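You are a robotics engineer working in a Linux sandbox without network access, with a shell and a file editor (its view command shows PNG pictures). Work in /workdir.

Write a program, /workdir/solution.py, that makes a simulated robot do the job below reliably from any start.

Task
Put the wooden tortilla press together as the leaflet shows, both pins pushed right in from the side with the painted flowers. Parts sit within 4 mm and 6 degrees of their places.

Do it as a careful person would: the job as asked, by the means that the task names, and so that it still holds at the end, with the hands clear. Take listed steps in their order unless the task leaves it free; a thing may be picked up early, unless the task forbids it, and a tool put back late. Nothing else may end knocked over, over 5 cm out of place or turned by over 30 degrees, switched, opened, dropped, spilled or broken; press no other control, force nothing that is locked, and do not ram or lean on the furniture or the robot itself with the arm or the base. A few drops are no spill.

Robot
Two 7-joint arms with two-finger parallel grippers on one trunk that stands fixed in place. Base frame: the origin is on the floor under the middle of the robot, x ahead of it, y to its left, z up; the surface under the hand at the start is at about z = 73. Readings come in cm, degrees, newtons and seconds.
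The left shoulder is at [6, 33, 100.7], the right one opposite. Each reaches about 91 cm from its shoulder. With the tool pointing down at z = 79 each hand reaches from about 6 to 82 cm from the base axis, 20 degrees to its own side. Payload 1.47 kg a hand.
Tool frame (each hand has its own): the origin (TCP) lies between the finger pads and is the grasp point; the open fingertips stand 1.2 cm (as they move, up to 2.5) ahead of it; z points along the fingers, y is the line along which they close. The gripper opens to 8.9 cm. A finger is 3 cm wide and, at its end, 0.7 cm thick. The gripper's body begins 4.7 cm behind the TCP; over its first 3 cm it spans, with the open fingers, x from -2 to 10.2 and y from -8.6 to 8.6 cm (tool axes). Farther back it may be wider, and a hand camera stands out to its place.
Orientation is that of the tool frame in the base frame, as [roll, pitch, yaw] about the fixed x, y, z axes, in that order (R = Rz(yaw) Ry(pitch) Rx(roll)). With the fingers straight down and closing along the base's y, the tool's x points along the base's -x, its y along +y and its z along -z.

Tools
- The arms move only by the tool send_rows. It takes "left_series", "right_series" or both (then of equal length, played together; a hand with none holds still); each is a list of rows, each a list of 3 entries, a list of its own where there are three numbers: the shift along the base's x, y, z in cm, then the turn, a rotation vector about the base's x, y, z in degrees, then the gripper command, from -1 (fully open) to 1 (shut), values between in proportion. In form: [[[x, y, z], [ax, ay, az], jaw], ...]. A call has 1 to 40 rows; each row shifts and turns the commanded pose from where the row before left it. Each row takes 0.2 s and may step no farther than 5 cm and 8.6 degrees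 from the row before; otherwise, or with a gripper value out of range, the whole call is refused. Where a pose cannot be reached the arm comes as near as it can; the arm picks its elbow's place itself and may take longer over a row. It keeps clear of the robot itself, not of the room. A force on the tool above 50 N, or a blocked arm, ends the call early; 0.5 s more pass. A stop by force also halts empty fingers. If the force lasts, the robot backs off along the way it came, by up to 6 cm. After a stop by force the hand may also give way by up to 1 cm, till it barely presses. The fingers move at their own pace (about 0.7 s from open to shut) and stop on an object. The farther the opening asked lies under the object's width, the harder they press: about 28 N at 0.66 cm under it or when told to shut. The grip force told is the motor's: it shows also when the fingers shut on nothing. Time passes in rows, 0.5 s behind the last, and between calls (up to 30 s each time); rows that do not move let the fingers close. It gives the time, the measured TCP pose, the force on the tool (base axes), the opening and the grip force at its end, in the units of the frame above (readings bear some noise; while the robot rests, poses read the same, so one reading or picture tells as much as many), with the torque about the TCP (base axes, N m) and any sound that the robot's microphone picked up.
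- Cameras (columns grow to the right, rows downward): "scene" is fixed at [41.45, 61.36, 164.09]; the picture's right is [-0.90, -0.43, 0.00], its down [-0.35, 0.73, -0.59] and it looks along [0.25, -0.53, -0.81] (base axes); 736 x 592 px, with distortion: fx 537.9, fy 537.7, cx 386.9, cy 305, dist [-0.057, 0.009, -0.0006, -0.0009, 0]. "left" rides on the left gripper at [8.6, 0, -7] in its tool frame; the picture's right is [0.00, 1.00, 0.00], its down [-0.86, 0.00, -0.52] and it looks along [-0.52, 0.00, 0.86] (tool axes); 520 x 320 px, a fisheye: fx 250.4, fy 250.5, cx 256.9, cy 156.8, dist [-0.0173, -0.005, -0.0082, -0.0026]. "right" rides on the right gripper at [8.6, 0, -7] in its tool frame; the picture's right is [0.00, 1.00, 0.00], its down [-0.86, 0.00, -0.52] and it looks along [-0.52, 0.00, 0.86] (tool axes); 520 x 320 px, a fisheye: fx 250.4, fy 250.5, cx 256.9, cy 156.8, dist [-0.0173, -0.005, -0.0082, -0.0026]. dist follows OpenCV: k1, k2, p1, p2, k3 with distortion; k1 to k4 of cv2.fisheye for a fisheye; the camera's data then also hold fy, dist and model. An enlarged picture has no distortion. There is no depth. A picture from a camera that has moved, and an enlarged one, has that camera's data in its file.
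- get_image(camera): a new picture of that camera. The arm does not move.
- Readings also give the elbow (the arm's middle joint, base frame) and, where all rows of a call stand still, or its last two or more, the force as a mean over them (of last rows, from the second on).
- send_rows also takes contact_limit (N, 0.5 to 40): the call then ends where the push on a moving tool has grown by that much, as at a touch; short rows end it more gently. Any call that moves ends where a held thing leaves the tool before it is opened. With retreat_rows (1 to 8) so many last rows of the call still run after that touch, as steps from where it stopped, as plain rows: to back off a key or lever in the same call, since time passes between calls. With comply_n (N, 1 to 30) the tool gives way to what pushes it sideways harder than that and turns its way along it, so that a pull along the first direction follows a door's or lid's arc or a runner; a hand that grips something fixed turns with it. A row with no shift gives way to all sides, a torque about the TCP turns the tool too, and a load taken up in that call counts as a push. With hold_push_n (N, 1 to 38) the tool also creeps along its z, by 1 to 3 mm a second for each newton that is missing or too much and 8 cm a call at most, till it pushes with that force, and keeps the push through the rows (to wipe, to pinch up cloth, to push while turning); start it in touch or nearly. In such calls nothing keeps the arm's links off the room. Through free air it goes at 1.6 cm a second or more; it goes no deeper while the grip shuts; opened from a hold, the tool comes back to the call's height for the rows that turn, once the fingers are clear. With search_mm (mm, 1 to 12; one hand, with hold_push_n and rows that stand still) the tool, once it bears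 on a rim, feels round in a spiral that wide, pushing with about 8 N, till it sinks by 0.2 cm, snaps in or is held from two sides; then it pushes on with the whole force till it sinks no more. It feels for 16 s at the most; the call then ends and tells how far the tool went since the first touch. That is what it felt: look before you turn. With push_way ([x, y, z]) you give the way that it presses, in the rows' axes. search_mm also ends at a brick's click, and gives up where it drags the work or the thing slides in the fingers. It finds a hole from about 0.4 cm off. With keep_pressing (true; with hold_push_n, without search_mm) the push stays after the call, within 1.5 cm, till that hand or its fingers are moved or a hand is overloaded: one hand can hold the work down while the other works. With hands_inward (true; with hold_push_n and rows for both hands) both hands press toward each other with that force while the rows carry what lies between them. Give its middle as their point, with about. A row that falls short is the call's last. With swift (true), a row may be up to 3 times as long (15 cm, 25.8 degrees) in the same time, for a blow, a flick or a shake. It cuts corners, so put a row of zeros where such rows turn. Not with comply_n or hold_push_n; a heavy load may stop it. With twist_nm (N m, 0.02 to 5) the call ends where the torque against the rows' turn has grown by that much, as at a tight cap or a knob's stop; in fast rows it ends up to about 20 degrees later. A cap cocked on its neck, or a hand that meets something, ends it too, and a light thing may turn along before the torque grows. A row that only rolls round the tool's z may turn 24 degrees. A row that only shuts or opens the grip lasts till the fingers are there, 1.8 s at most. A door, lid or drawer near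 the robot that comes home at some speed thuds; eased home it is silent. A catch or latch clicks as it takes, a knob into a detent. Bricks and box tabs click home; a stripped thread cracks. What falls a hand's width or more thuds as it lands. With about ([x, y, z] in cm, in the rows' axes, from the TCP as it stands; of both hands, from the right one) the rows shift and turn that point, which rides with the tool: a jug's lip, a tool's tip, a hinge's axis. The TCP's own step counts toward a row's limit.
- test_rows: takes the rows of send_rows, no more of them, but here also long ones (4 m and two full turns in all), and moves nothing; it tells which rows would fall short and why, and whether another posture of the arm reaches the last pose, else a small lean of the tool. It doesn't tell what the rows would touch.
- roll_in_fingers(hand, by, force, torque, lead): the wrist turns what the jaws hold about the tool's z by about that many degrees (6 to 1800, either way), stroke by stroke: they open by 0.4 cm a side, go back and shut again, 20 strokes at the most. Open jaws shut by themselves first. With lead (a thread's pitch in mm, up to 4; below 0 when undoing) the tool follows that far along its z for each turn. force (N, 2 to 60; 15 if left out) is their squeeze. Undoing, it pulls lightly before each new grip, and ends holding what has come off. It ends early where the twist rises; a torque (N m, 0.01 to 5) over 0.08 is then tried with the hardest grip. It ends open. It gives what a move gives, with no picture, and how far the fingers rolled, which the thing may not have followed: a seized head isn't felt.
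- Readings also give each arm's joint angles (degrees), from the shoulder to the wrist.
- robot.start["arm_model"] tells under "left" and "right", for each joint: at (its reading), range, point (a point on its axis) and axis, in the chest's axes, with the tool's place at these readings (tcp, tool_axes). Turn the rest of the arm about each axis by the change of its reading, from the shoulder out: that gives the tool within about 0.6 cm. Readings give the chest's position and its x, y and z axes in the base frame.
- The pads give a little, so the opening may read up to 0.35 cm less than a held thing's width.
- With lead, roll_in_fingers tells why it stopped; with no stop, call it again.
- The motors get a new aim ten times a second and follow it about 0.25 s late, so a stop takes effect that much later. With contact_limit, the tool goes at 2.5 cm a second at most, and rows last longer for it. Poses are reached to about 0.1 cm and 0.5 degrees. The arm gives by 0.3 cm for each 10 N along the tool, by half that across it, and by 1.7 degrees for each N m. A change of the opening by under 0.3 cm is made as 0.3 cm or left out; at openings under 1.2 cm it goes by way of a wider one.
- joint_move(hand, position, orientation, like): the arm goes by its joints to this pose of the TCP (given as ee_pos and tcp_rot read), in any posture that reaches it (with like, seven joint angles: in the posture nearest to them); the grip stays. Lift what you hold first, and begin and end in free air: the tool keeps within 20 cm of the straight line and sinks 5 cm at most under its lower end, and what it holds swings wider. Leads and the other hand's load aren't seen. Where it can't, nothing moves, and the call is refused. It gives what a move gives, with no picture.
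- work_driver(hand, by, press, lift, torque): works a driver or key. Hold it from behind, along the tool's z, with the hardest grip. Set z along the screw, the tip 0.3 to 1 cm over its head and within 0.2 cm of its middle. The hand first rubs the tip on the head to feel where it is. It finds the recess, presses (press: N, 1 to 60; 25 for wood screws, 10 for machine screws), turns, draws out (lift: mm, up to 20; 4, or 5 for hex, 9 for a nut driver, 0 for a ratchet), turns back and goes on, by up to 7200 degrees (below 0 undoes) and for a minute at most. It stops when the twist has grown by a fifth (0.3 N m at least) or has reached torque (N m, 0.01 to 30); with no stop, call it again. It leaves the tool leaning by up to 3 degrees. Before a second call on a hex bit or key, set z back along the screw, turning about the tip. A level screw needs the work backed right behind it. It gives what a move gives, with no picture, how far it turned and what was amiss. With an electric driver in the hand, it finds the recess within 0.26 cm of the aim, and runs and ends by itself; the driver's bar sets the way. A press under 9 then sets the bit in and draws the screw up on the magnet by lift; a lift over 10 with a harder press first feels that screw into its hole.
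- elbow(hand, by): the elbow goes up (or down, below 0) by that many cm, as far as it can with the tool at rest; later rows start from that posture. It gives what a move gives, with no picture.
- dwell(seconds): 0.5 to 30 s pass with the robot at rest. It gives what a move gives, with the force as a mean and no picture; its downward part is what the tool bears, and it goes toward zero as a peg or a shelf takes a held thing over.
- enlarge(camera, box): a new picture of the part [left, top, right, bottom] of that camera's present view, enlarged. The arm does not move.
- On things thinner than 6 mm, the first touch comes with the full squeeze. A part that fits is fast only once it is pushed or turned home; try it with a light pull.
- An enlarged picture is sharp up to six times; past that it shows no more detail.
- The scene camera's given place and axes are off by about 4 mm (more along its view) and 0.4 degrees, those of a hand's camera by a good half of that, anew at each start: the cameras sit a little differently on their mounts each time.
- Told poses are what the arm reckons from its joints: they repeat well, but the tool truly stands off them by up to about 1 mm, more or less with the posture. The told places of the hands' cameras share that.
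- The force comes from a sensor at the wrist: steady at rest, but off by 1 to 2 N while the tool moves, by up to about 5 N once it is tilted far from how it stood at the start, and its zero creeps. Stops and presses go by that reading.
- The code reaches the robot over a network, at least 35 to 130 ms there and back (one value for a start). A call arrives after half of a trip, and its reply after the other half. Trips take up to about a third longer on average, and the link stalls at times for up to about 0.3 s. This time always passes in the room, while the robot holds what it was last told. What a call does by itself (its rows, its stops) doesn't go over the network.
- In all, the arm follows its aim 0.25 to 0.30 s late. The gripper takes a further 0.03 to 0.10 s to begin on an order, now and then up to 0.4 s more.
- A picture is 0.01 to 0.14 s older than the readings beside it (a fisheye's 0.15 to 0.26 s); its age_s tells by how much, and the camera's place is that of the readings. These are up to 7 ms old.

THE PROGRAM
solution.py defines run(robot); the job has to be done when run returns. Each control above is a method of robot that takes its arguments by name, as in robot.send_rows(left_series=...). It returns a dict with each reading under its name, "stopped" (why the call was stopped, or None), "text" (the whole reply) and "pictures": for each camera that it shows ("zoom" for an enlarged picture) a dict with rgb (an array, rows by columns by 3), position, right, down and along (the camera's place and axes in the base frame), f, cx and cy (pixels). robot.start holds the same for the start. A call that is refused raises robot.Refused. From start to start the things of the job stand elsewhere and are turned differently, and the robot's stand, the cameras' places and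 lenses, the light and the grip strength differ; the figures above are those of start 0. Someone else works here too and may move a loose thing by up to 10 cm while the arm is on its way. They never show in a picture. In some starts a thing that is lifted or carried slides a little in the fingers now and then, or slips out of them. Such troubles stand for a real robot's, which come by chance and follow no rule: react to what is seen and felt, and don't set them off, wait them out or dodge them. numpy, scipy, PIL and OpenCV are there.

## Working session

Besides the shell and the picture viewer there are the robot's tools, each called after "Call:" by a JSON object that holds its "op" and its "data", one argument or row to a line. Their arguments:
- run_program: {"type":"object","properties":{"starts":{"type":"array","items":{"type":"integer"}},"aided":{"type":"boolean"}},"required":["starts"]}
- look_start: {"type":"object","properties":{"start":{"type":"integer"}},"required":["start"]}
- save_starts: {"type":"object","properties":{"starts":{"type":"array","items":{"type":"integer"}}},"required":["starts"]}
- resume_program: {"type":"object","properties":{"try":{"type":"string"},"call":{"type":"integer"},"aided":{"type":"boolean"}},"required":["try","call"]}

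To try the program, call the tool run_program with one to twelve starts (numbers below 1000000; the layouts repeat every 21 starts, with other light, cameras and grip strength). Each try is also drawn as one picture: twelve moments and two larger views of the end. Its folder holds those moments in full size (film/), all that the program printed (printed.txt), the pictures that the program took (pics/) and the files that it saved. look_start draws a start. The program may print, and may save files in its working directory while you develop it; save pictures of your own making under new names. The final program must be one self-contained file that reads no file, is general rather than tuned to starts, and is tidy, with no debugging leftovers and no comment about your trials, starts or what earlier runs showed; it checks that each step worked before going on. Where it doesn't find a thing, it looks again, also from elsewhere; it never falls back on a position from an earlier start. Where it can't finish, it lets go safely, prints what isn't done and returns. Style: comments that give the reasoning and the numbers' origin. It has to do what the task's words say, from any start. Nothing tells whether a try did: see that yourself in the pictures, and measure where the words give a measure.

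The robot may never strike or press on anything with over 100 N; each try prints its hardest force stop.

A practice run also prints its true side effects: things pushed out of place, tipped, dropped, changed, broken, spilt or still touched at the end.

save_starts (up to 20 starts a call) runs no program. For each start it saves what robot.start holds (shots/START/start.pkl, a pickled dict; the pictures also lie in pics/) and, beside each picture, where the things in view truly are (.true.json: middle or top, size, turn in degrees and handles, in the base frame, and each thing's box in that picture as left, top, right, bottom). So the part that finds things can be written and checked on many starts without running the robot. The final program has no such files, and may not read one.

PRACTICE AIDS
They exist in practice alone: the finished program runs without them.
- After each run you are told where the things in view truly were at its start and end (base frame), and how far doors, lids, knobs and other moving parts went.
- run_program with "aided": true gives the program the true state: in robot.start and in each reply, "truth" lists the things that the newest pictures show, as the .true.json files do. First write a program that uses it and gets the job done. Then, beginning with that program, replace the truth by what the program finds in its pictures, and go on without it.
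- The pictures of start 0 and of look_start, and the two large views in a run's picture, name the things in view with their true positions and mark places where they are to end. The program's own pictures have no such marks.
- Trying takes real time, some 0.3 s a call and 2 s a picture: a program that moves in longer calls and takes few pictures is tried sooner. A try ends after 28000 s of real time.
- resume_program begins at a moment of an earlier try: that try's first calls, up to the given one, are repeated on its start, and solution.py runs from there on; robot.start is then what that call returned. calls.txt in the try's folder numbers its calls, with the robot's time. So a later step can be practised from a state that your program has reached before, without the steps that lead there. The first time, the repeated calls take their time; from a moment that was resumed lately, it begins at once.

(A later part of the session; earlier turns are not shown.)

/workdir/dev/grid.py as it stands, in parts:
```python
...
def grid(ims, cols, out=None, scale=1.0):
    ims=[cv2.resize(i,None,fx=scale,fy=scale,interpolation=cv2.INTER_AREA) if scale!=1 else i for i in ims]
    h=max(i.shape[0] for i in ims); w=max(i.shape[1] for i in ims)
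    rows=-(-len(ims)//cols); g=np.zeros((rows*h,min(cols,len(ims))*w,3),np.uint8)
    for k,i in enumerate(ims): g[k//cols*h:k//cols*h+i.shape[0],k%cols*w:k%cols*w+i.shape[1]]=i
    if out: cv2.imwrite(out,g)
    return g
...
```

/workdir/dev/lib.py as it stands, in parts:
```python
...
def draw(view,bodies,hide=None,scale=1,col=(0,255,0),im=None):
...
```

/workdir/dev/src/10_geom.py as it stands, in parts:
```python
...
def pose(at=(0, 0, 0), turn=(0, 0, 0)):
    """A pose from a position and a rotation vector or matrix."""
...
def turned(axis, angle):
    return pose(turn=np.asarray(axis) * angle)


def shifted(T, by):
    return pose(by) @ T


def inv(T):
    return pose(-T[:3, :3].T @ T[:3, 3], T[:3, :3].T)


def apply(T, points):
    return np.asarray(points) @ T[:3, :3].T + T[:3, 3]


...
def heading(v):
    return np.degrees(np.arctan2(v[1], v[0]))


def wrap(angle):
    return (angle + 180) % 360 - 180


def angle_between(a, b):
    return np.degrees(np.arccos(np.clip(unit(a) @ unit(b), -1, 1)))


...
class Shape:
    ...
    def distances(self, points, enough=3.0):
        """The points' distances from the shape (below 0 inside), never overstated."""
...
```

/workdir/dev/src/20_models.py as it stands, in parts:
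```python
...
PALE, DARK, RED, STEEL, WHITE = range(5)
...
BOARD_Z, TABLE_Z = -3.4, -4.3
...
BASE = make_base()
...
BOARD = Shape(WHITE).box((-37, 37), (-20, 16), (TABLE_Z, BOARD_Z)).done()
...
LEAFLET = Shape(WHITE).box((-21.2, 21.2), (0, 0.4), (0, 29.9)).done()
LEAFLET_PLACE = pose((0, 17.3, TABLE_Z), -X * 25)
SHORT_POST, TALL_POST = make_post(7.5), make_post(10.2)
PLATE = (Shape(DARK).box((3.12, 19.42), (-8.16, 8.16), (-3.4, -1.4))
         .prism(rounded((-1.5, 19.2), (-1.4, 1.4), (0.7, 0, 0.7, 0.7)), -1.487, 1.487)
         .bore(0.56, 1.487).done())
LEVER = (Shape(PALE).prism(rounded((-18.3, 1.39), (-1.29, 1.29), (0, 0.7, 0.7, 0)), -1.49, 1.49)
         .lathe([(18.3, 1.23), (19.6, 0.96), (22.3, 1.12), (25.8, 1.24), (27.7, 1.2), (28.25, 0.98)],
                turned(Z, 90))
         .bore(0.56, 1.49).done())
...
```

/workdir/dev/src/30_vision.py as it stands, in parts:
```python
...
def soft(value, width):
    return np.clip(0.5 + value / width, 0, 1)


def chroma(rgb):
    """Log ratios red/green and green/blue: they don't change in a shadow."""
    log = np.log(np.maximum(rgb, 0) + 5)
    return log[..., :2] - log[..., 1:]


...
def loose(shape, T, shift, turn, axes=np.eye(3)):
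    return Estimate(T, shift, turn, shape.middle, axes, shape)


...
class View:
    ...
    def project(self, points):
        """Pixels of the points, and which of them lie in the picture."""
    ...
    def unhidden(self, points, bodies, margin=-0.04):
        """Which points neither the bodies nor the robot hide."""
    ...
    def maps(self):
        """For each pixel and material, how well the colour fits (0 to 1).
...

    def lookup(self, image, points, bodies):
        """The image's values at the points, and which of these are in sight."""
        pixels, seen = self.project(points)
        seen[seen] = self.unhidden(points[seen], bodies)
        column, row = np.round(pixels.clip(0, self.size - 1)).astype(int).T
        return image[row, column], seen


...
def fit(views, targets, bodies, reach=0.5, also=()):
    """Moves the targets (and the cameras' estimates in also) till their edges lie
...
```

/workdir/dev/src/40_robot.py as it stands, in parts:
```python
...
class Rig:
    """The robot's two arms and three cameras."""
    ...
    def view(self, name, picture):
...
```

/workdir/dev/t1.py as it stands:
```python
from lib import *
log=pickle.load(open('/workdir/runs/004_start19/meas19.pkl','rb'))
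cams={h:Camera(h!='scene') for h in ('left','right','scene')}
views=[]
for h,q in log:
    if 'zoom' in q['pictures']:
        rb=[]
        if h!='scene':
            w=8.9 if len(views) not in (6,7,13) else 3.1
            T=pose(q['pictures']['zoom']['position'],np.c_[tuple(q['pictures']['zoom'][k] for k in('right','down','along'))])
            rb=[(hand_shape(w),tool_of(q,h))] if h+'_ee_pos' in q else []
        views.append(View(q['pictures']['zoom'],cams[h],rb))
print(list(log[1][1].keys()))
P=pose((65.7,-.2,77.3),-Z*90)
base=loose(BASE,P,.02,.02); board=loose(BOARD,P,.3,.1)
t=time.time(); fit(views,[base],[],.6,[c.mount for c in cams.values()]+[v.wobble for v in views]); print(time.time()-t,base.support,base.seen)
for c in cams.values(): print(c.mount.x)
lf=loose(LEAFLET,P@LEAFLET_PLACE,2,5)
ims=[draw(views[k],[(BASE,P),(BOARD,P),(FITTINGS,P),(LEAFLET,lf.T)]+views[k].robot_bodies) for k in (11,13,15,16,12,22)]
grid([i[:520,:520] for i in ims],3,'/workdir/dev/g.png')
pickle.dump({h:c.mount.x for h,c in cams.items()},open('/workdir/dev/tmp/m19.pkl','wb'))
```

View /workdir/start0/pics/000_scene.png

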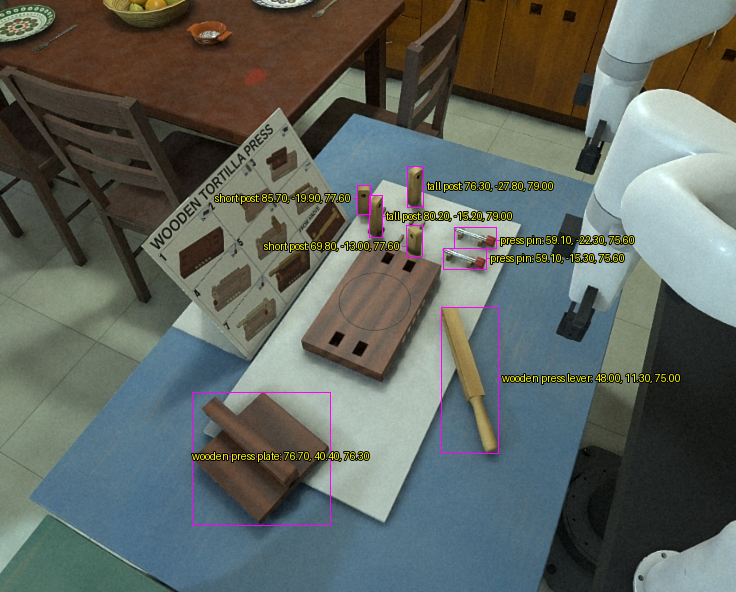

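```bash
cd /workdir && ls runs/005_start0 runs/005_start0/pics; cat dev/t2.py; cat shots/0/pics/*scene*.true.json; cat dev/grid.py
```

```text
runs/005_start0:
calls.txt
film
film.png
pics
printed.txt
solution.py
survey.pkl

runs/005_start0/pics:
000_left.json
000_left.png
000_right.json
000_right.png
000_scene.json
000_scene.png
004_scene.json
004_scene.png
006_left.json
006_left.png
008_left.json
008_left.png
011_left.json
011_left.png
014_left.json
014_left.png
016_left.json
016_left.png
020_right.json
020_right.png
023_right.json
023_right.png
025_right.json
025_right.png
028_right.json
028_right.png
030_right.json
030_right.png
exec(open('t1.py').read().split("lf=loose")[0])
def ray(v,u):
    T=inv(P)@v.T; p=v.picture; return T[:3,3], T[:3,:3]@np.array([(u[0]-p['cx'])/p['f'],(u[1]-p['cy'])/p['f'],1])
def hit(v,u,ax,val):
    o,d=ray(v,u); return o+d*(val-o[ax])/d[ax]
def tri(*obs):
    A=0;b=0
    for v,u in obs:
        o,d=ray(v,u); d=unit(d); M=np.eye(3)-np.outer(d,d); A=A+M; b=b+M@o
    return np.linalg.solve(A,b)
print('leaf bottom',hit(views[22],(157,460),2,-4.3),hit(views[16],(180,197),2,-4.3),hit(views[16],(445,195),2,-4.3))
print('leaf top',hit(views[22],(53,74),0,-20.5),tri((views[22],(53,74)),(views[16],(443,384))))
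for u in [(136,472),(204,472),(136,494),(204,494),(292,472),(354,472),(354,494)]: print('cleat',hit(views[11],u,2,-3.4+.8))
for u in [(57,113),(57,142),(147,113),(147,142),(82,273),(82,300),(155,273),(155,300)]: print('rest',hit(views[11],u,2,-3.4+1.7))
for u in [(1329-1040,52),(1370-1040,60),(1325-1040,97),(1362-1040,105),(1318-1040,156),(1347-1040,162),(1314-1040,179),(1343-1040,185)]: print('cleat',hit(views[15],u,2,-3.4+.8))
ims=[]
for k,w in ((3,8.9),(6,3.1),(14,8.9),(13,3.1)):
    v=views[k]; h='left' if k<8 else 'right'
    st=pickle.load(open('/workdir/shots/19/start.pkl','rb')); p=st['pictures'][h]
    off=inv(tool_of(st,h))@View(p,cams[h],[]).told
    ims.append(draw(v,[(hand_shape(w),v.told@inv(off))],scale=2)[500:1000,:])
grid(ims,2,'g.png',.75)
{"time_s": 0.0, "things": [{"name": "short post", "centre": [69.8, -13.0, 77.6], "size": [3.0, 1.8, 7.5], "yaw": 150.0, "tilt": 0, "foot_top_z": [73.9, 81.4], "box": [406, 225, 422, 256]}, {"name": "short post", "centre": [85.7, -19.9, 77.6], "size": [3.0, 1.8, 7.5], "yaw": 28.0, "tilt": 0, "foot_top_z": [73.9, 81.4], "box": [357, 185, 370, 214]}, {"name": "tall post", "centre": [76.3, -27.8, 79.0], "size": [3.0, 1.8, 10.2], "yaw": 68.0, "tilt": 0, "foot_top_z": [73.9, 84.1], "box": [407, 166, 423, 207]}, {"name": "tall post", "centre": [80.2, -15.2, 79.0], "size": [3.0, 1.8, 10.2], "yaw": -90.0, "tilt": 0, "foot_top_z": [73.9, 84.1], "box": [369, 195, 382, 237]}, {"name": "wooden press plate", "centre": [76.7, 40.4, 76.3], "size": [21.0, 16.4, 4.8], "yaw": 166.0, "tilt": 0, "foot_top_z": [73.9, 78.7], "box": [192, 392, 330, 525]}, {"name": "wooden press lever", "centre": [48.0, 11.3, 75.0], "size": [29.7, 3.0, 2.6], "yaw": -53.0, "tilt": 5, "foot_top_z": [72.7, 77.2], "box": [441, 307, 498, 453]}, {"name": "press pin",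 "centre": [59.1, -15.3, 75.6], "size": [2.3, 2.3, 9.8], "yaw": -90.0, "tilt": 90, "foot_top_z": [74.2, 76.9], "box": [443, 248, 486, 269]}, {"name": "press pin", "centre": [59.1, -22.3, 75.6], "size": [2.3, 2.3, 9.8], "yaw": -90.0, "tilt": 90, "foot_top_z": [74.2, 76.9], "box": [454, 227, 496, 248]}]}import sys, cv2, numpy as np
def grid(ims, cols, out=None, scale=1.0):
    ims=[cv2.resize(i,None,fx=scale,fy=scale,interpolation=cv2.INTER_AREA) if scale!=1 else i for i in ims]
    h=max(i.shape[0] for i in ims); w=max(i.shape[1] for i in ims)
    rows=-(-len(ims)//cols); g=np.zeros((rows*h,min(cols,len(ims))*w,3),np.uint8)
    for k,i in enumerate(ims): g[k//cols*h:k//cols*h+i.shape[0],k%cols*w:k%cols*w+i.shape[1]]=i
    if out: cv2.imwrite(out,g)
    return g
if __name__=='__main__':
    grid([cv2.imread(f) for f in sys.argv[4:]],int(sys.argv[2]),sys.argv[1],float(sys.argv[3]))
```

```bash
cd /workdir && python3 dev/grid.py dev/g.png 3 1.0 runs/005_start4/pics/00[4-9]*.png runs/005_start4/pics/0[1-9]*.png; cat runs/005_start4/printed.txt | head -40; python3 - <<'E'
import json,glob
for s in range(20):
    t={}
    for f in glob.glob(f'/workdir/shots/{s}/pics/*.true.json'):
        for x in json.load(open(f))['things']: t[(x['name'],tuple(x['centre']))]=x
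    print(s,'; '.join(f"{n.split()[0] if 'post' in n else n.split()[-1]} {c[0]:.0f},{c[1]:.0f} y{x['yaw']:.0f}"+(f" t{x['tilt']}" if x['tilt'] and 'pin' not in n else '') for (n,c),x in sorted(t.items())))
E
```

```text
left None err [-0.1   0.    0.06] [ 0.03 -0.09  0.  ] [  12.2  -58.1  -29.4  143.3  -24.6   91.  -164.9] [ 33.08  82.78 164.97]
right None err [-0.03  0.05 -0.02] [ 0.  -0.  -0.1] [  30.2  -67.9  -36.3  141.8  -33.8   99.5 -151.6] [ 33.08  82.8  165.07]
left None err [ 0.04  0.   -0.03] [-0.03  0.2   0.1 ] [  37.   -30.1    4.8  135.6    2.6   74.6 -129.4] [  28.7    74.54 -126.9 ]
left None err [-0.07  0.03 -0.03] [-0.05 -0.22 -0.1 ] [  28.3   -6.8   -9.1  120.1   -1.1   66.4 -145.3] [  21.63   66.74 -146.22]
left None err [0.04 0.03 0.02] [-0.16 -0.15  0.2 ] [ -35.3   30.3   56.4   89.4  -25.8   74.1 -175.3] [ 10.83  69.89 168.21]
left None err [-0.09  0.01  0.02] [-0.41  0.3  -0.3 ] [  4.5  38.7  38.   68.6 -22.5  79.9 -75.2] [  5.21  76.99 -86.55]
left None err [ 0.01  0.01 -0.02] [ 0.07 -0.39  0.1 ] [ -11.    29.    53.2   96.6  -25.4   66.9 -121. ] [  13.07   63.18 -137.68]
left None err [ 0.05 -0.02  0.09] [0.  0.  0.1] [   4.5  -54.5  -25.3  143.6  -20.4   88.3 -170. ] [ 33.08  82.78 164.97]
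right None err [-0.05 -0.02  0.02] [-0.2   0.04 -0.3 ] [  49.1  -45.3  -16.1  143.3  -11.6   81.2 -130.2] [  32.5    79.41 -143.51]
right None err [ 0.04 -0.02  0.08] [ 0.02 -0.32  0.5 ] [  48.8  -14.4  -40.   123.9  -10.    67.2 -152. ] [  23.43   66.64 -159.77]
right None err [ 0.04  0.05 -0.06] [ 0.06  0.13 -0.2 ] [ 126.2  -75.8  -72.1   85.9  -76.3  108.4 -163.3] [ 11.32  69.44 157.8 ]
right None err [ 0.01 -0.04  0.  ] [ 0.01  0.22 -0.1 ] [150.4 -67.1 -82.5  79.5 -68.3 101.1 -61.4] [  9.12  71.66 -95.42]
right None err [-0.03  0.05 -0.01] [ 0.24 -0.35  0.1 ] [ 138.6  -75.1  -75.3  104.1  -71.9   99.8 -103.9] [  17.55   59.8  -147.44]
[0.03, 0, 0] [0. 0. 0.] [-0.1   0.02 -0.  ] [-0.3 -0.1  0.1]
[0.05, 0, 0] [ 0.03  0.02 -0.01] [0. 0. 0.] [-0.3  0.1  0.1]
[-0.05, 0, 0] [ 0.02 -0.02  0.02] [0. 0. 0.] [-0.2  0.   0.1]
[0, 0.1, 0] [-0.01  0.13  0.  ] [0. 0. 0.] [ 0.  -0.2  0. ]
[0, -0.1, 0] [ 0.01 -0.15  0.  ] [ 0.1  -0.02  0.  ] [-0.1  0.   0. ]
[0, 0, 0] [0.   0.01 0.  ] [-0.1   0.02 -0.  ] [-0.1 -0.1  0.1]
[0, 0, 0] [0. 0. 0.] [0. 0. 0.] [-0.2 -0.2  0.1]
[0, 0, -0.2] [ 0.01  0.   -0.21] [ 0.1  -0.02  0.  ] [ 0.  -0.2  0.2]
[0.2, 0, 0] [0.13 0.   0.02] [-0.1   0.02 -0.  ] [-0.2 -0.1  0.2]
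[0.3, 0, 0] [0.01 0.01 0.  ] [ 0.4  0.3 -0. ]
[0, 0.3, 0] [-0.01  0.    0.  ] [0. 0. 0.]
[0, 0, 0.3] [0.01 0.   0.  ] [0. 0. 0.]
[0, 0, -0.3] [-0.01  0.    0.  ] [0. 0. 0.]
right None err [ 0.    0.05 -0.09] [ 0.01  0.32 -0.1 ] [  74.3  -98.9  -33.6  136.   -48.3  133.4 -117.3] [ 33.08  82.8  165.07]
0 pin 59,-22 y-90; pin 59,-15 y-90; short 70,-13 y150; short 86,-20 y28; tall 76,-28 y68; tall 80,-15 y-90; lever 48,11 y-53 t5; plate 77,40 y166
1 pin 59,-22 y-90; pin 59,-15 y-90; short 73,-15 y-90; short 85,-27 y64; tall 77,-30 y-60; tall 83,-6 y-89; lever 50,14 y72; plate 71,33 y161
2 board 64,10 y-90; pin 54,-17 y-90; pin 54,-10 y-90; short 66,-26 y-13; short 71,-9 y6; tall 71,-22 y12; tall 79,-5 y-69; base 66,10 y-90; lever 38,16 y-81; plate 67,40 y67
3 board 64,-0 y-90; pin 54,-27 y-90; pin 54,-20 y-90; short 65,-18 y-172; short 72,-35 y-37; tall 66,-34 y-112; tall 71,-20 y-14; base 66,-0 y-90; lever 41,-2 y99; plate 66,26 y0
4 board 64,-5 y-90; pin 54,-32 y-90; pin 54,-25 y-90; short 63,-26 y105; short 68,-25 y-90; tall 63,-35 y-14; tall 72,-24 y-47; base 66,-5 y-90; lever 47,-8 y-66; plate 64,22 y17
5 board 64,-0 y-90; pin 54,-27 y-90; pin 54,-20 y-90; short 68,-20 y-90; short 70,-32 y-89; tall 77,-33 y-130; tall 78,-14 y-128; base 66,-0 y-90; lever 43,4 y128 t4; plate 66,26 y0
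6 board 64,-0 y-90; pin 54,-27 y-90; pin 54,-20 y-90; short 63,-36 y100; short 64,-19 y-69; tall 70,-35 y-102; tall 78,-14 y-119; base 66,-0 y-90; lever 50,-1 y-107; plate 64,31 y140
7 board 64,-0 y-90; pin 54,-27 y-90; pin 54,-20 y-90; short 63,-27 y-161; short 68,-20 y-90; tall 78,-29 y0; tall 78,-10 y-48; base 66,-0 y-90; lever 32,-7 y-68; plate 64,34 y-92
8 board 64,-0 y-90; pin 54,-27 y-90; pin 54,-20 y-90; short 64,-22 y-121; short 88,-35 y84 t90; tall 77,-32 y-12; tall 78,-4 y-6; base 66,-0 y-90; lever 48,4 y77; plate 68,29 y-119
9 pin 54,-32 y-90; pin 54,-25 y-90; short 72,-25 y88; short 74,-39 y149; tall 77,-22 y79; tall 80,-32 y35; base 66,-5 y-90; lever 47,10 y-78; plate 67,26 y41
10 board 64,-0 y-90; pin 54,-27 y-90; pin 54,-20 y-90; short 64,-22 y75; short 71,-36 y58; tall 67,-34 y-152; tall 72,-21 y-62; base 66,-0 y-90; lever 34,-10 y127; plate 72,32 y175
11 board 64,-0 y-90; pin 54,-27 y-90; pin 54,-20 y-90; short 67,-34 y-165; short 77,4 y15; tall 72,-22 y148; tall 76,-30 y-38; base 66,-0 y-90; lever 51,-3 y-90; plate 67,28 y76
12 board 64,5 y-90; pin 54,-22 y-90; pin 54,-15 y-90; short 71,-15 y-89; short 80,-21 y119; tall 74,-27 y-139; tall 79,-8 y55; base 66,5 y-90; lever 47,12 y-110; plate 72,36 y91
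13 board 64,-5 y-90; pin 54,-32 y-90; pin 54,-25 y-90; short 63,-42 y-12; short 68,-25 y-90; tall 69,-40 y8; tall 78,-15 y169; base 66,-5 y-90; lever 42,-4 y65 t6; plate 67,30 y-57
14 board 64,-0 y-90; pin 54,-27 y-90; pin 54,-20 y-90; short 64,-19 y-74; short 65,-31 y-58; tall 72,-37 y-179; tall 77,-17 y-66; base 66,-0 y-90; lever 38,-7 y79; plate 67,31 y-121
15 pin 54,-37 y-90; pin 54,-30 y-90; short 64,-41 y-97; short 71,-28 y-162; tall 77,-46 y-2; tall 80,-17 y-104; lever 47,-12 y75; plate 69,22 y-104
16 board 69,-0 y-90; pin 59,-27 y-90; pin 59,-20 y-90; short 73,-20 y-90; short 86,-30 y135; tall 69,-20 y-20; tall 70,-30 y83; base 71,-0 y-90; lever 44,-6 y-16 t3; plate 71,30 y-13
17 board 64,-0 y-90; pin 54,-27 y-90; pin 54,-20 y-90; short 72,-29 y-128; short 79,-7 y-52; tall 67,-32 y33; tall 75,-20 y-90; base 66,-0 y-90; lever 44,7 y83 t14; plate 67,32 y118
18 board 64,-10 y-90; pin 54,-37 y-90; pin 54,-30 y-90; short 70,-44 y-86; short 78,-6 y102; tall 74,-40 y-36; tall 75,-30 y-90; base 66,-10 y-90; lever 43,-22 y-85 t7; plate 62,22 y107
19 board 64,-0 y-90; pin 54,-27 y-90; pin 54,-20 y-90; short 70,-35 y149; short 70,-22 y-125; tall 75,-20 y-90; tall 79,-26 y-138; base 66,-0 y-90; lever 46,-2 y-62; plate 62,29 y86
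```

View /workdir/dev/g.png

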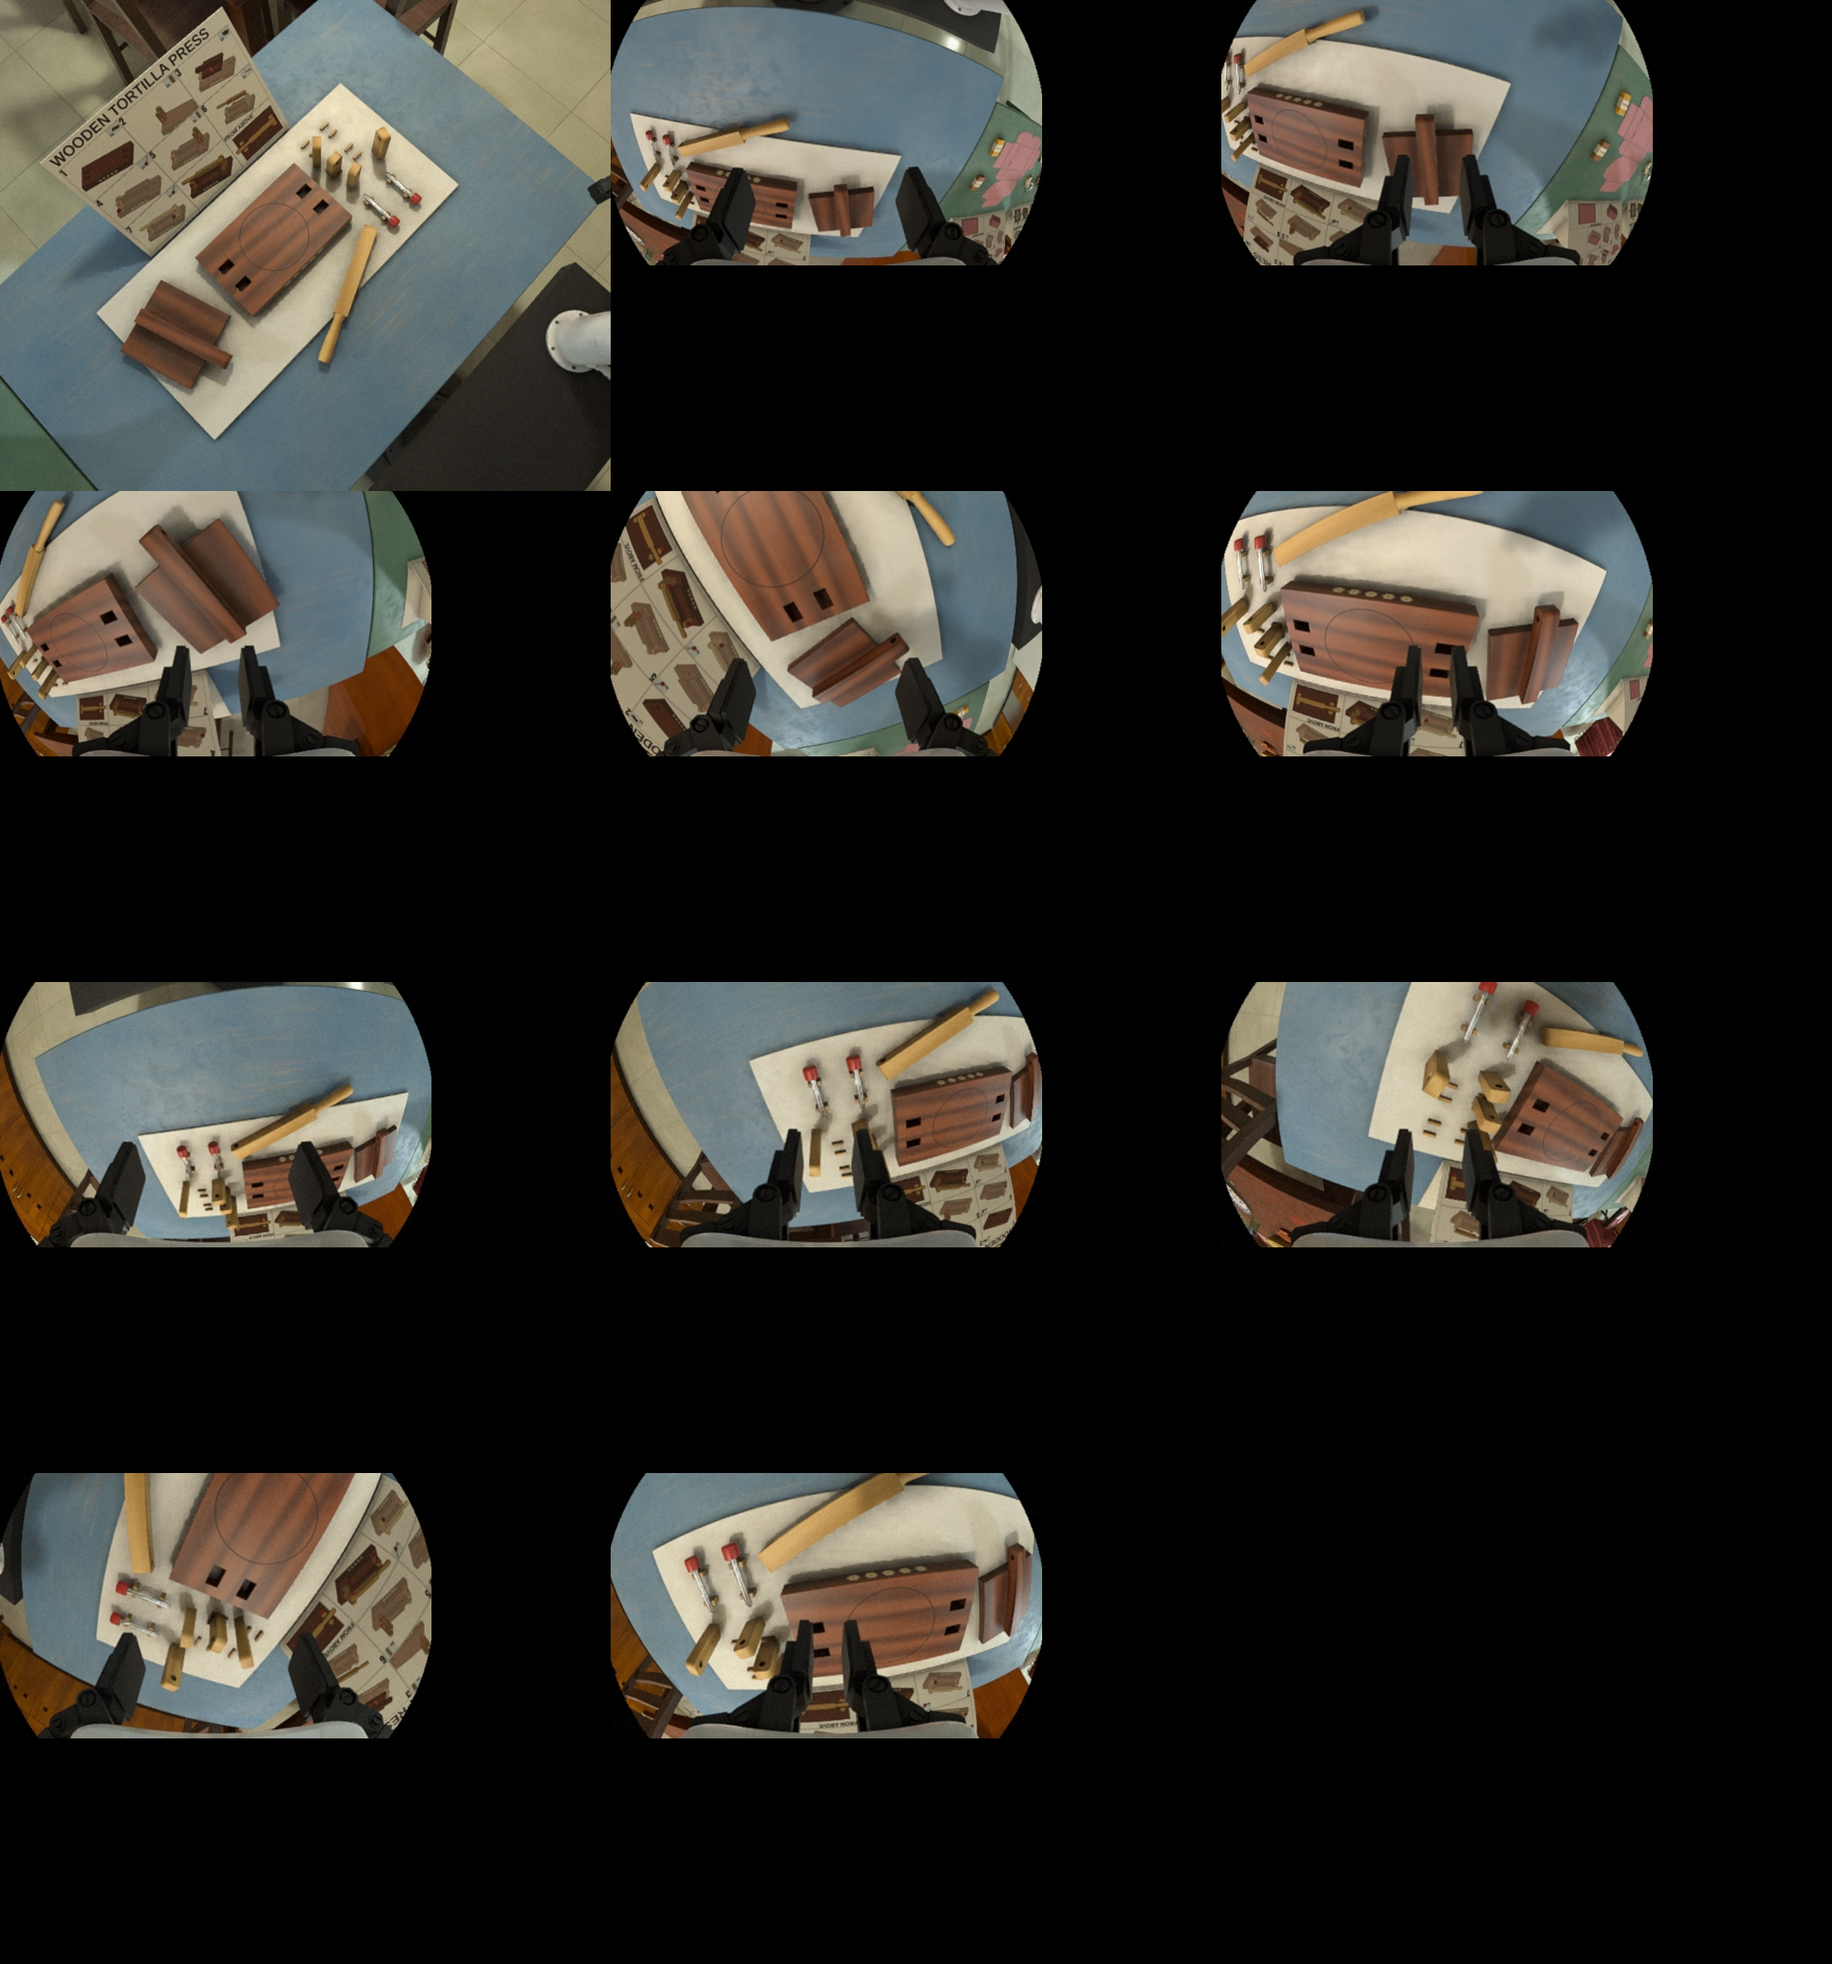

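```bash
cd /workdir
python3 - <<'E'
import re
p='/workdir/dev/src/30_vision.py'; s=open(p).read()
s=s.replace('''    def lookup(self, image, points, bodies):
        """The image's values at the points, and which of these are in sight."""
        pixels, seen = self.project(points)
        seen[seen] = self.unhidden(points[seen], bodies)
''','''    def lookup(self, image, points, bodies=None):
        """The image's values at the points, and which of these are in sight."""
        pixels, seen = self.project(points)
        if bodies is not None:
            seen[seen] = self.unhidden(points[seen], bodies)
''')
open(p,'w').write(s)
E
cat > dev/src/50_find.py <<'E'


# --------------------------------------------------------------------------
# Finding things: a colour's visual hull, a template on it, then the edge fit
# --------------------------------------------------------------------------

TABLE_TOP = 73.0                       # from the robot's description; the fit refines it
CELL = 0.6                             # a third of a post's thickness
FIELD = np.array([[14, -72, TABLE_TOP - 1.5], [100, 72, TABLE_TOP + 16]])     # all that the arms reach


def visual_hull(views, material, bodies):
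    """For each cell of the field: do the views that see it all show the material?"""
    size = np.ceil((FIELD[1] - FIELD[0]) / CELL).astype(int)
    points = FIELD[0] + CELL * np.indices(size).reshape(3, -1).T
    hits = sum(np.prod(view.lookup(view.maps[material], points), 0) for view in views)
    likely = np.flatnonzero((hits > 1.2) & (points[:, 2] > TABLE_TOP))
    for shape, T in bodies:
        likely = likely[shape.distances(apply(inv(T), points[likely]), 0.5) > 0.2]
    values, seen = np.moveaxis([view.lookup(view.maps[material], points[likely], bodies) for view in views], 1, 0)
    hull = np.zeros(len(points), np.float32)
    hull[likely] = soft((values * seen).sum(0) / (seen.sum(0) + 0.3) - 0.68, 0.25)
    return hull.reshape(size)


@functools.lru_cache(maxsize=None)
def template(shape):
    """Points inside the shape and points just round it."""
    low, high = shape.corners.min(0) - 1.5, shape.corners.max(0) + 1.5
    points = np.random.default_rng(0).uniform(low, high, (6000, 3))
    distance = shape.distances(points)
    return points[distance < -0.25][:150], points[(distance > 0.5) & (distance < 1.4)][:200]


def likely_poses(hull, shape, rests, count):
    """The poses, among the resting ones at any yaw, in which the shape fills the hull best."""
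    inside, around = template(shape)
    anchor = inside[np.argmin(np.linalg.norm(inside - inside.mean(0), axis=1))]
    cells = np.argwhere(hull > 0.5)
    if shape.radius > 10:
        cells = cells[(cells[:, :2] % 2 == 0).all(1)]
    if not len(cells):
        return []
    pad = int(2 * shape.radius / CELL) + 4
    padded = np.pad(hull, pad)
    strides = np.array(padded.strides) // padded.itemsize
    index = ((cells + pad) @ strides)[:, None]
    turns = [turned(Z, yaw) @ rest for rest in rests for yaw in range(0, 360, 5 if shape.radius > 10 else 20)]

    def filling(points, turn):
        return padded.ravel()[index + np.round(apply(turn, points - anchor) / CELL).astype(int) @ strides].mean(1)

    scores = np.array([filling(inside, turn) - filling(around, turn) for turn in turns])
    poses = []
    for flat in np.argsort(-scores, axis=None)[:400]:
        k, cell = np.unravel_index(flat, scores.shape)
        T = shifted(turns[k] @ pose(-anchor), FIELD[0] + CELL * cells[cell])
        if scores[k, cell] < max(0.2, 0.7 * scores.max()) or len(poses) == count:
            break
        if all(shape.distances(apply(inv(other) @ T, shape.corners)).max() > 0.7 for other in poses):
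            poses.append(T)
    return poses


def best_fit(views, shape, poses, bodies, reach=0.6):
    """Fits the shape from each of the poses, and gives the best supported result."""
    estimates = [loose(shape, T, 0.6, (4, 4, 12)) for T in poses]
    for estimate in estimates:
        fit(views, [estimate], bodies, reach)
    return max(estimates, key=lambda estimate: estimate.support, default=None)


def learn_white(views, site, bodies):
    """Sets each camera's white from the board, which fills most of the board's outline."""
    points = apply(site, [(x, y, BOARD_Z) for x in range(-34, 35, 2) for y in range(-18, 15, 2)])
    for camera in {view.camera for view in views}:
        rgb = np.vstack([values[seen] for values, seen in
                         (view.lookup(view.image, points, bodies) for view in views if view.camera is camera)])
        if len(rgb) > 100:
            camera.white = np.median(chroma(rgb[rgb[:, 2] > np.median(rgb[:, 2])]), 0)
E
cat > dev/offline.py <<'E'
exec(open('/workdir/dev/lib.py').read())
class Fake:
    def __init__(s,start): s.start=start
def load_survey(path):
    start,log=pickle.load(open(path,'rb'))
    rig=Rig(Fake(start)); views=[]
    for n,p,st in log:
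        rig.state=st; views.append(rig.view(n,p))
    return rig,views,start
def truth_of(s):
    t={}
    for f in glob.glob(f'/workdir/shots/{s}/pics/*.true.json'):
        for x in json.load(open(f))['things']: t[(x['name'],tuple(x['centre']))]=x
    return list(t.values())
def report(name,shape,e,truth):
    c=apply(e.T,shape.middle)
    t=min([t for t in truth if name in t['name'] and 'board' not in t['name']],key=lambda t:np.linalg.norm(t['centre']-c),default=None)
    print(f"  {name:6s} sup {e.support:.2f} seen {e.seen:5.0f}",c,f"yaw {heading(e.T[:3,0]):.1f} tilt {angle_between(e.T[:3,2],Z):.1f}", *(['err',c-t['centre'],f"dyaw {wrap(2*(heading(e.T[:3,0])-t['yaw']))/2:.1f} t{t['tilt']}"] if t else []))
E
cat > dev/t3.py <<'E'
exec(open('/workdir/dev/offline.py').read())
for s in map(int,sys.argv[1:]):
    rig,V,start=load_survey(f'/workdir/runs/005_start{s}/survey.pkl'); truth=truth_of(s); print('start',s)
    t0=time.time()
    first=[V[3],V[4],V[9]]
    h=visual_hull(first,DARK,[]); ps=likely_poses(h,BASE,[np.eye(4)],4); print(len(ps),time.time()-t0)
    e=best_fit(first,BASE,ps,[],1.0); report('base',BASE,e,truth)
    site=e.T if e.T[0,1]>0 else e.T@turned(Z,180)
    views=[V[k] for k in (3,4,5,7,8,9,10,12,13)]
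    learn_white(views,site,[(BASE,site)])
    site=pose(site[:3,3],Z*heading(site[:3,0]))
    b=loose(BASE,site,0.5,(.05,.05,1)); bo=loose(BOARD,site,.5,(.05,.05,1))
    fit(views,[b,bo],[],0.8,[c.mount for c in rig.cameras.values()]); report('base',BASE,b,truth); print('  board',(inv(b.T)@bo.T)[:3,3],bo.support,[c.mount.x for c in rig.cameras.values()],[c.white for c in rig.cameras.values()],time.time()-t0)
    bodies=[(BASE,b.T),(LEAFLET,b.T@LEAFLET_PLACE)]
    I=np.eye(4)
    h=visual_hull(views,DARK,bodies); ps=likely_poses(h,PLATE,[I],3); e=best_fit(views,PLATE,ps,bodies); report('plate',PLATE,e,truth); bodies.append((PLATE,e.T)); print(len(ps),time.time()-t0)
    h=visual_hull(views,PALE,bodies)
    for name,shape,rests in [('lever',LEVER,[I,turned(X,90)])]+[(n,sh,[I,turned(X,90),turned(Y,90)]) for n,sh in (('tall',TALL_POST),)*2+(('short',SHORT_POST),)*2]:
        ps=likely_poses(h,shape,rests,4); e=best_fit(views,shape,ps,bodies)
        if e is None: print('none',name); continue
        report(name,shape,e,truth); bodies.append((shape,e.T)); 
        c=np.argwhere(h>0); h[tuple(c[shape.distances(apply(inv(e.T),FIELD[0]+CELL*c))<.6].T)]=0
        print(len(ps),time.time()-t0)
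    grid([draw(v,bodies,scale=1) for v in views[1:]],3,f'/workdir/dev/tmp/f{s}.png')
E
cd dev && python3 t3.py 0 4 8 17
```

```text
start 0
4 0.8521738052368164
  base   sup 0.18 seen   325 [74.83 40.48 74.62] yaw -175.2 tilt 8.6
  base   sup 0.17 seen   450 [74.98 40.78 73.94] yaw -178.0 tilt 0.0
  board [0.29 0.29 1.38] 0.14493218934373484 [array([ 0.01,  0.05, -0.35, -0.06, -0.07,  0.04]), array([-0.1 , -0.12,  0.27,  0.1 , -0.09, -0.33]), array([ 0.18,  0.13, -0.15, -0.1 , -0.11,  0.03])] [array([-0.28, -0.13], dtype=float32), array([-0.09, -0.03], dtype=float32), array([0.06, 0.11], dtype=float32)] 2.129922866821289
  plate  sup 0.33 seen   438 [76.61 38.15 77.45] yaw 166.3 tilt 6.4 err [-0.09 -2.25  1.15] dyaw 0.3 t0
3 5.220900774002075
  lever  sup 0.58 seen   369 [47.83 11.01 75.29] yaw -53.2 tilt 4.0 err [-0.17 -0.29  0.29] dyaw -0.2 t5
4 11.04627537727356
  tall   sup 0.78 seen   163 [ 76.17 -28.12  79.62] yaw 69.9 tilt 0.5 err [-0.13 -0.32  0.62] dyaw 1.9 t0
4 14.571625232696533
  tall   sup 0.78 seen   163 [ 76.18 -28.13  79.61] yaw 69.7 tilt 0.5 err [-0.12 -0.33  0.61] dyaw 1.7 t0
4 17.969399452209473
  short  sup 0.67 seen   143 [ 69.7  -13.27  78.13] yaw 150.4 tilt 0.5 err [-0.1  -0.27  0.53] dyaw 0.4 t0
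4 21.11282968521118
  short  sup 0.70 seen    34 [ 77.54 -29.12  78.91] yaw -30.3 tilt 0.6 err [-8.16 -9.22  1.31] dyaw -58.3 t0
4 24.21275019645691
start 4
4 0.8031704425811768
  base   sup 0.75 seen   321 [65.43 -5.08 75.68] yaw 89.7 tilt 0.7 err [-0.27  0.12  0.08] dyaw -0.3 t0
  base   sup 0.88 seen   915 [65.73 -5.16 75.68] yaw -90.1 tilt 0.1 err [0.03 0.04 0.08] dyaw -0.1 t0
  board [-0.01  0.01 -0.04] 0.7806277820752014 [array([-0.07, -0.01,  0.72,  0.17, -0.08, -0.2 ]), array([ 0.02, -0.22, -0.38, -0.06,  0.06,  0.28]), array([-0.07,  0.36, -0.14,  0.04, -0.1 ,  0.06])] [array([0.05, 0.16], dtype=float32), array([0.06, 0.13], dtype=float32), array([0.04, 0.14], dtype=float32)] 2.196241855621338
  plate  sup 0.84 seen   622 [64.01 22.1  76.46] yaw 17.3 tilt 0.3 err [0.01 0.1  0.16] dyaw 0.3 t0
3 5.328911781311035
  lever  sup 0.70 seen   433 [46.94 -7.52 75.32] yaw -66.0 tilt 98.7 err [ 0.04 -0.02  0.12] dyaw -0.0 t0
4 8.103153705596924
  tall   sup 0.91 seen   154 [ 63.35 -35.01  79.06] yaw -14.3 tilt 0.2 err [-0.05 -0.01  0.06] dyaw -0.3 t0
4 8.948806047439575
  tall   sup 0.89 seen   125 [ 71.84 -24.2   79.08] yaw 133.5 tilt 0.3 err [0.04 0.   0.08] dyaw 0.5 t0
4 9.765173435211182
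  short  sup 0.88 seen   134 [ 62.97 -26.3   77.68] yaw 105.4 tilt 1.1 err [-0.03  0.    0.08] dyaw 0.4 t0
4 10.633762121200562
  short  sup 0.77 seen   129 [ 67.7  -25.18  77.72] yaw 91.2 tilt 0.3 err [-0.    0.02  0.12] dyaw 1.2 t0
4 11.494600534439087
start 8
4 0.9944982528686523
  base   sup 0.31 seen   332 [65.78 18.71 74.87] yaw 90.2 tilt 1.0 err [ 0.08 18.91 -0.73] dyaw 0.2 t0
  base   sup 0.31 seen   865 [65.6  19.25 75.19] yaw -90.1 tilt 0.0 err [-0.1  19.45 -0.41] dyaw -0.1 t0
  board [ 1.64 -0.04 -0.01] 0.5275498310868979 [array([-0.13, -0.21, -0.36, -0.14, -0.19,  0.14]), array([-0.03, -0.03,  0.06, -0.  , -0.4 , -0.05]), array([ 0.04, -0.25,  0.09, -0.08, -0.2 ,  0.22])] [array([0.04, 0.1 ], dtype=float32), array([0.06, 0.09], dtype=float32), array([0.06, 0.13], dtype=float32)] 2.388122320175171
  plate  sup 0.22 seen   755 [68.35 -4.06 76.48] yaw -180.0 tilt 6.9 err [  0.35 -32.86   0.18] dyaw -61.0 t0
3 5.564596652984619
  lever  sup 0.82 seen   415 [47.7   4.09 74.85] yaw 76.5 tilt 2.1 err [-0.2  -0.01 -0.35] dyaw -0.5 t0
4 8.832703351974487
  tall   sup 0.85 seen   149 [ 77.06 -32.7   78.37] yaw 166.5 tilt 0.7 err [-0.04 -0.6  -0.63] dyaw -1.5 t0
4 10.41019320487976
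  tall   sup 0.68 seen    78 [48.18  4.53 74.76] yaw 163.8 tilt 90.5 err [-29.62   8.03  -4.24] dyaw -10.2 t0
4 11.965339183807373
  short  sup 0.88 seen   142 [ 64.23 -22.17  77.29] yaw 58.7 tilt 0.3 err [-0.27 -0.27 -0.31] dyaw -0.3 t0
4 13.484707355499268
  short  sup 0.82 seen   113 [ 87.39 -35.86  73.33] yaw 84.0 tilt 89.0 err [-0.21 -0.66 -0.57] dyaw -0.0 t90
4 14.953449249267578
start 17
4 0.8477814197540283
  base   sup 0.28 seen   348 [68.11 31.77 74.15] yaw 118.3 tilt 7.5 err [ 2.41 31.97 -1.45] dyaw 28.3 t0
  base   sup 0.17 seen   511 [68.72 31.89 73.46] yaw -62.4 tilt 0.0 err [ 3.02 32.09 -2.14] dyaw 27.6 t0
  board [ 0.49 -0.23  0.13] 0.08874799413439098 [array([-0.06, -0.05, -0.05,  0.24, -0.27, -0.3 ]), array([-0.32,  0.13, -0.23, -0.56,  0.08, -0.13]), array([ 0.04, -0.11, -0.09, -0.07,  0.25, -0.13])] [array([0.03, 0.14], dtype=float32), array([0.01, 0.09], dtype=float32), array([0.07, 0.13], dtype=float32)] 2.2187349796295166
  plate  sup 0.60 seen   572 [65.5  36.24 76.21] yaw -61.6 tilt 0.7 err [-1.4   3.84 -0.09] dyaw 0.4 t0
3 5.586336135864258
  lever  sup 0.57 seen   391 [44.36  6.92 74.86] yaw 83.4 tilt 14.8 err [ 0.46 -0.18  0.06] dyaw 0.4 t14
4 8.532460689544678
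  tall   sup 0.67 seen   135 [ 75.29 -20.09  79.23] yaw 92.8 tilt 1.1 err [0.09 0.11 0.23] dyaw 2.8 t0
4 9.434937953948975
  tall   sup 0.54 seen    75 [ 76.38 -21.19  77.76] yaw 93.3 tilt 3.6 err [ 1.18 -0.99 -1.24] dyaw 3.3 t0
4 10.284150123596191
  short  sup 0.55 seen   150 [ 72.24 -29.16  77.38] yaw 106.1 tilt 6.0 err [ 0.44  0.14 -0.22] dyaw 54.1 t0
4 11.187144041061401
  short  sup 0.56 seen   135 [78.95 -6.6  78.05] yaw 130.0 tilt 1.7 err [-0.15  0.    0.45] dyaw 2.0 t0
4 12.02519702911377
```

```bash
cd /workdir/dev && cat > t4.py <<'E'
exec(open('/workdir/dev/offline.py').read())
ims=[]
for s in (0,8,17):
    rig,V,start=load_survey(f'/workdir/runs/005_start{s}/survey.pkl')
    for v in (V[3],V[4],V[9]):
        m=v.maps; a=v.picture['rgb'][:,:,::-1]; b=(np.dstack([m[DARK],m[PALE],m[RED]])*255).astype(np.uint8)
        im=np.vstack([a,b]); ims.append(cv2.resize(im,None,fx=640/im.shape[0],fy=640/im.shape[0],interpolation=cv2.INTER_AREA))
cv2.imwrite('g.png',np.vstack([np.hstack(ims[k:k+3]) for k in (0,3,6)]))
E
python3 t4.py
```

```text
(no output)
```

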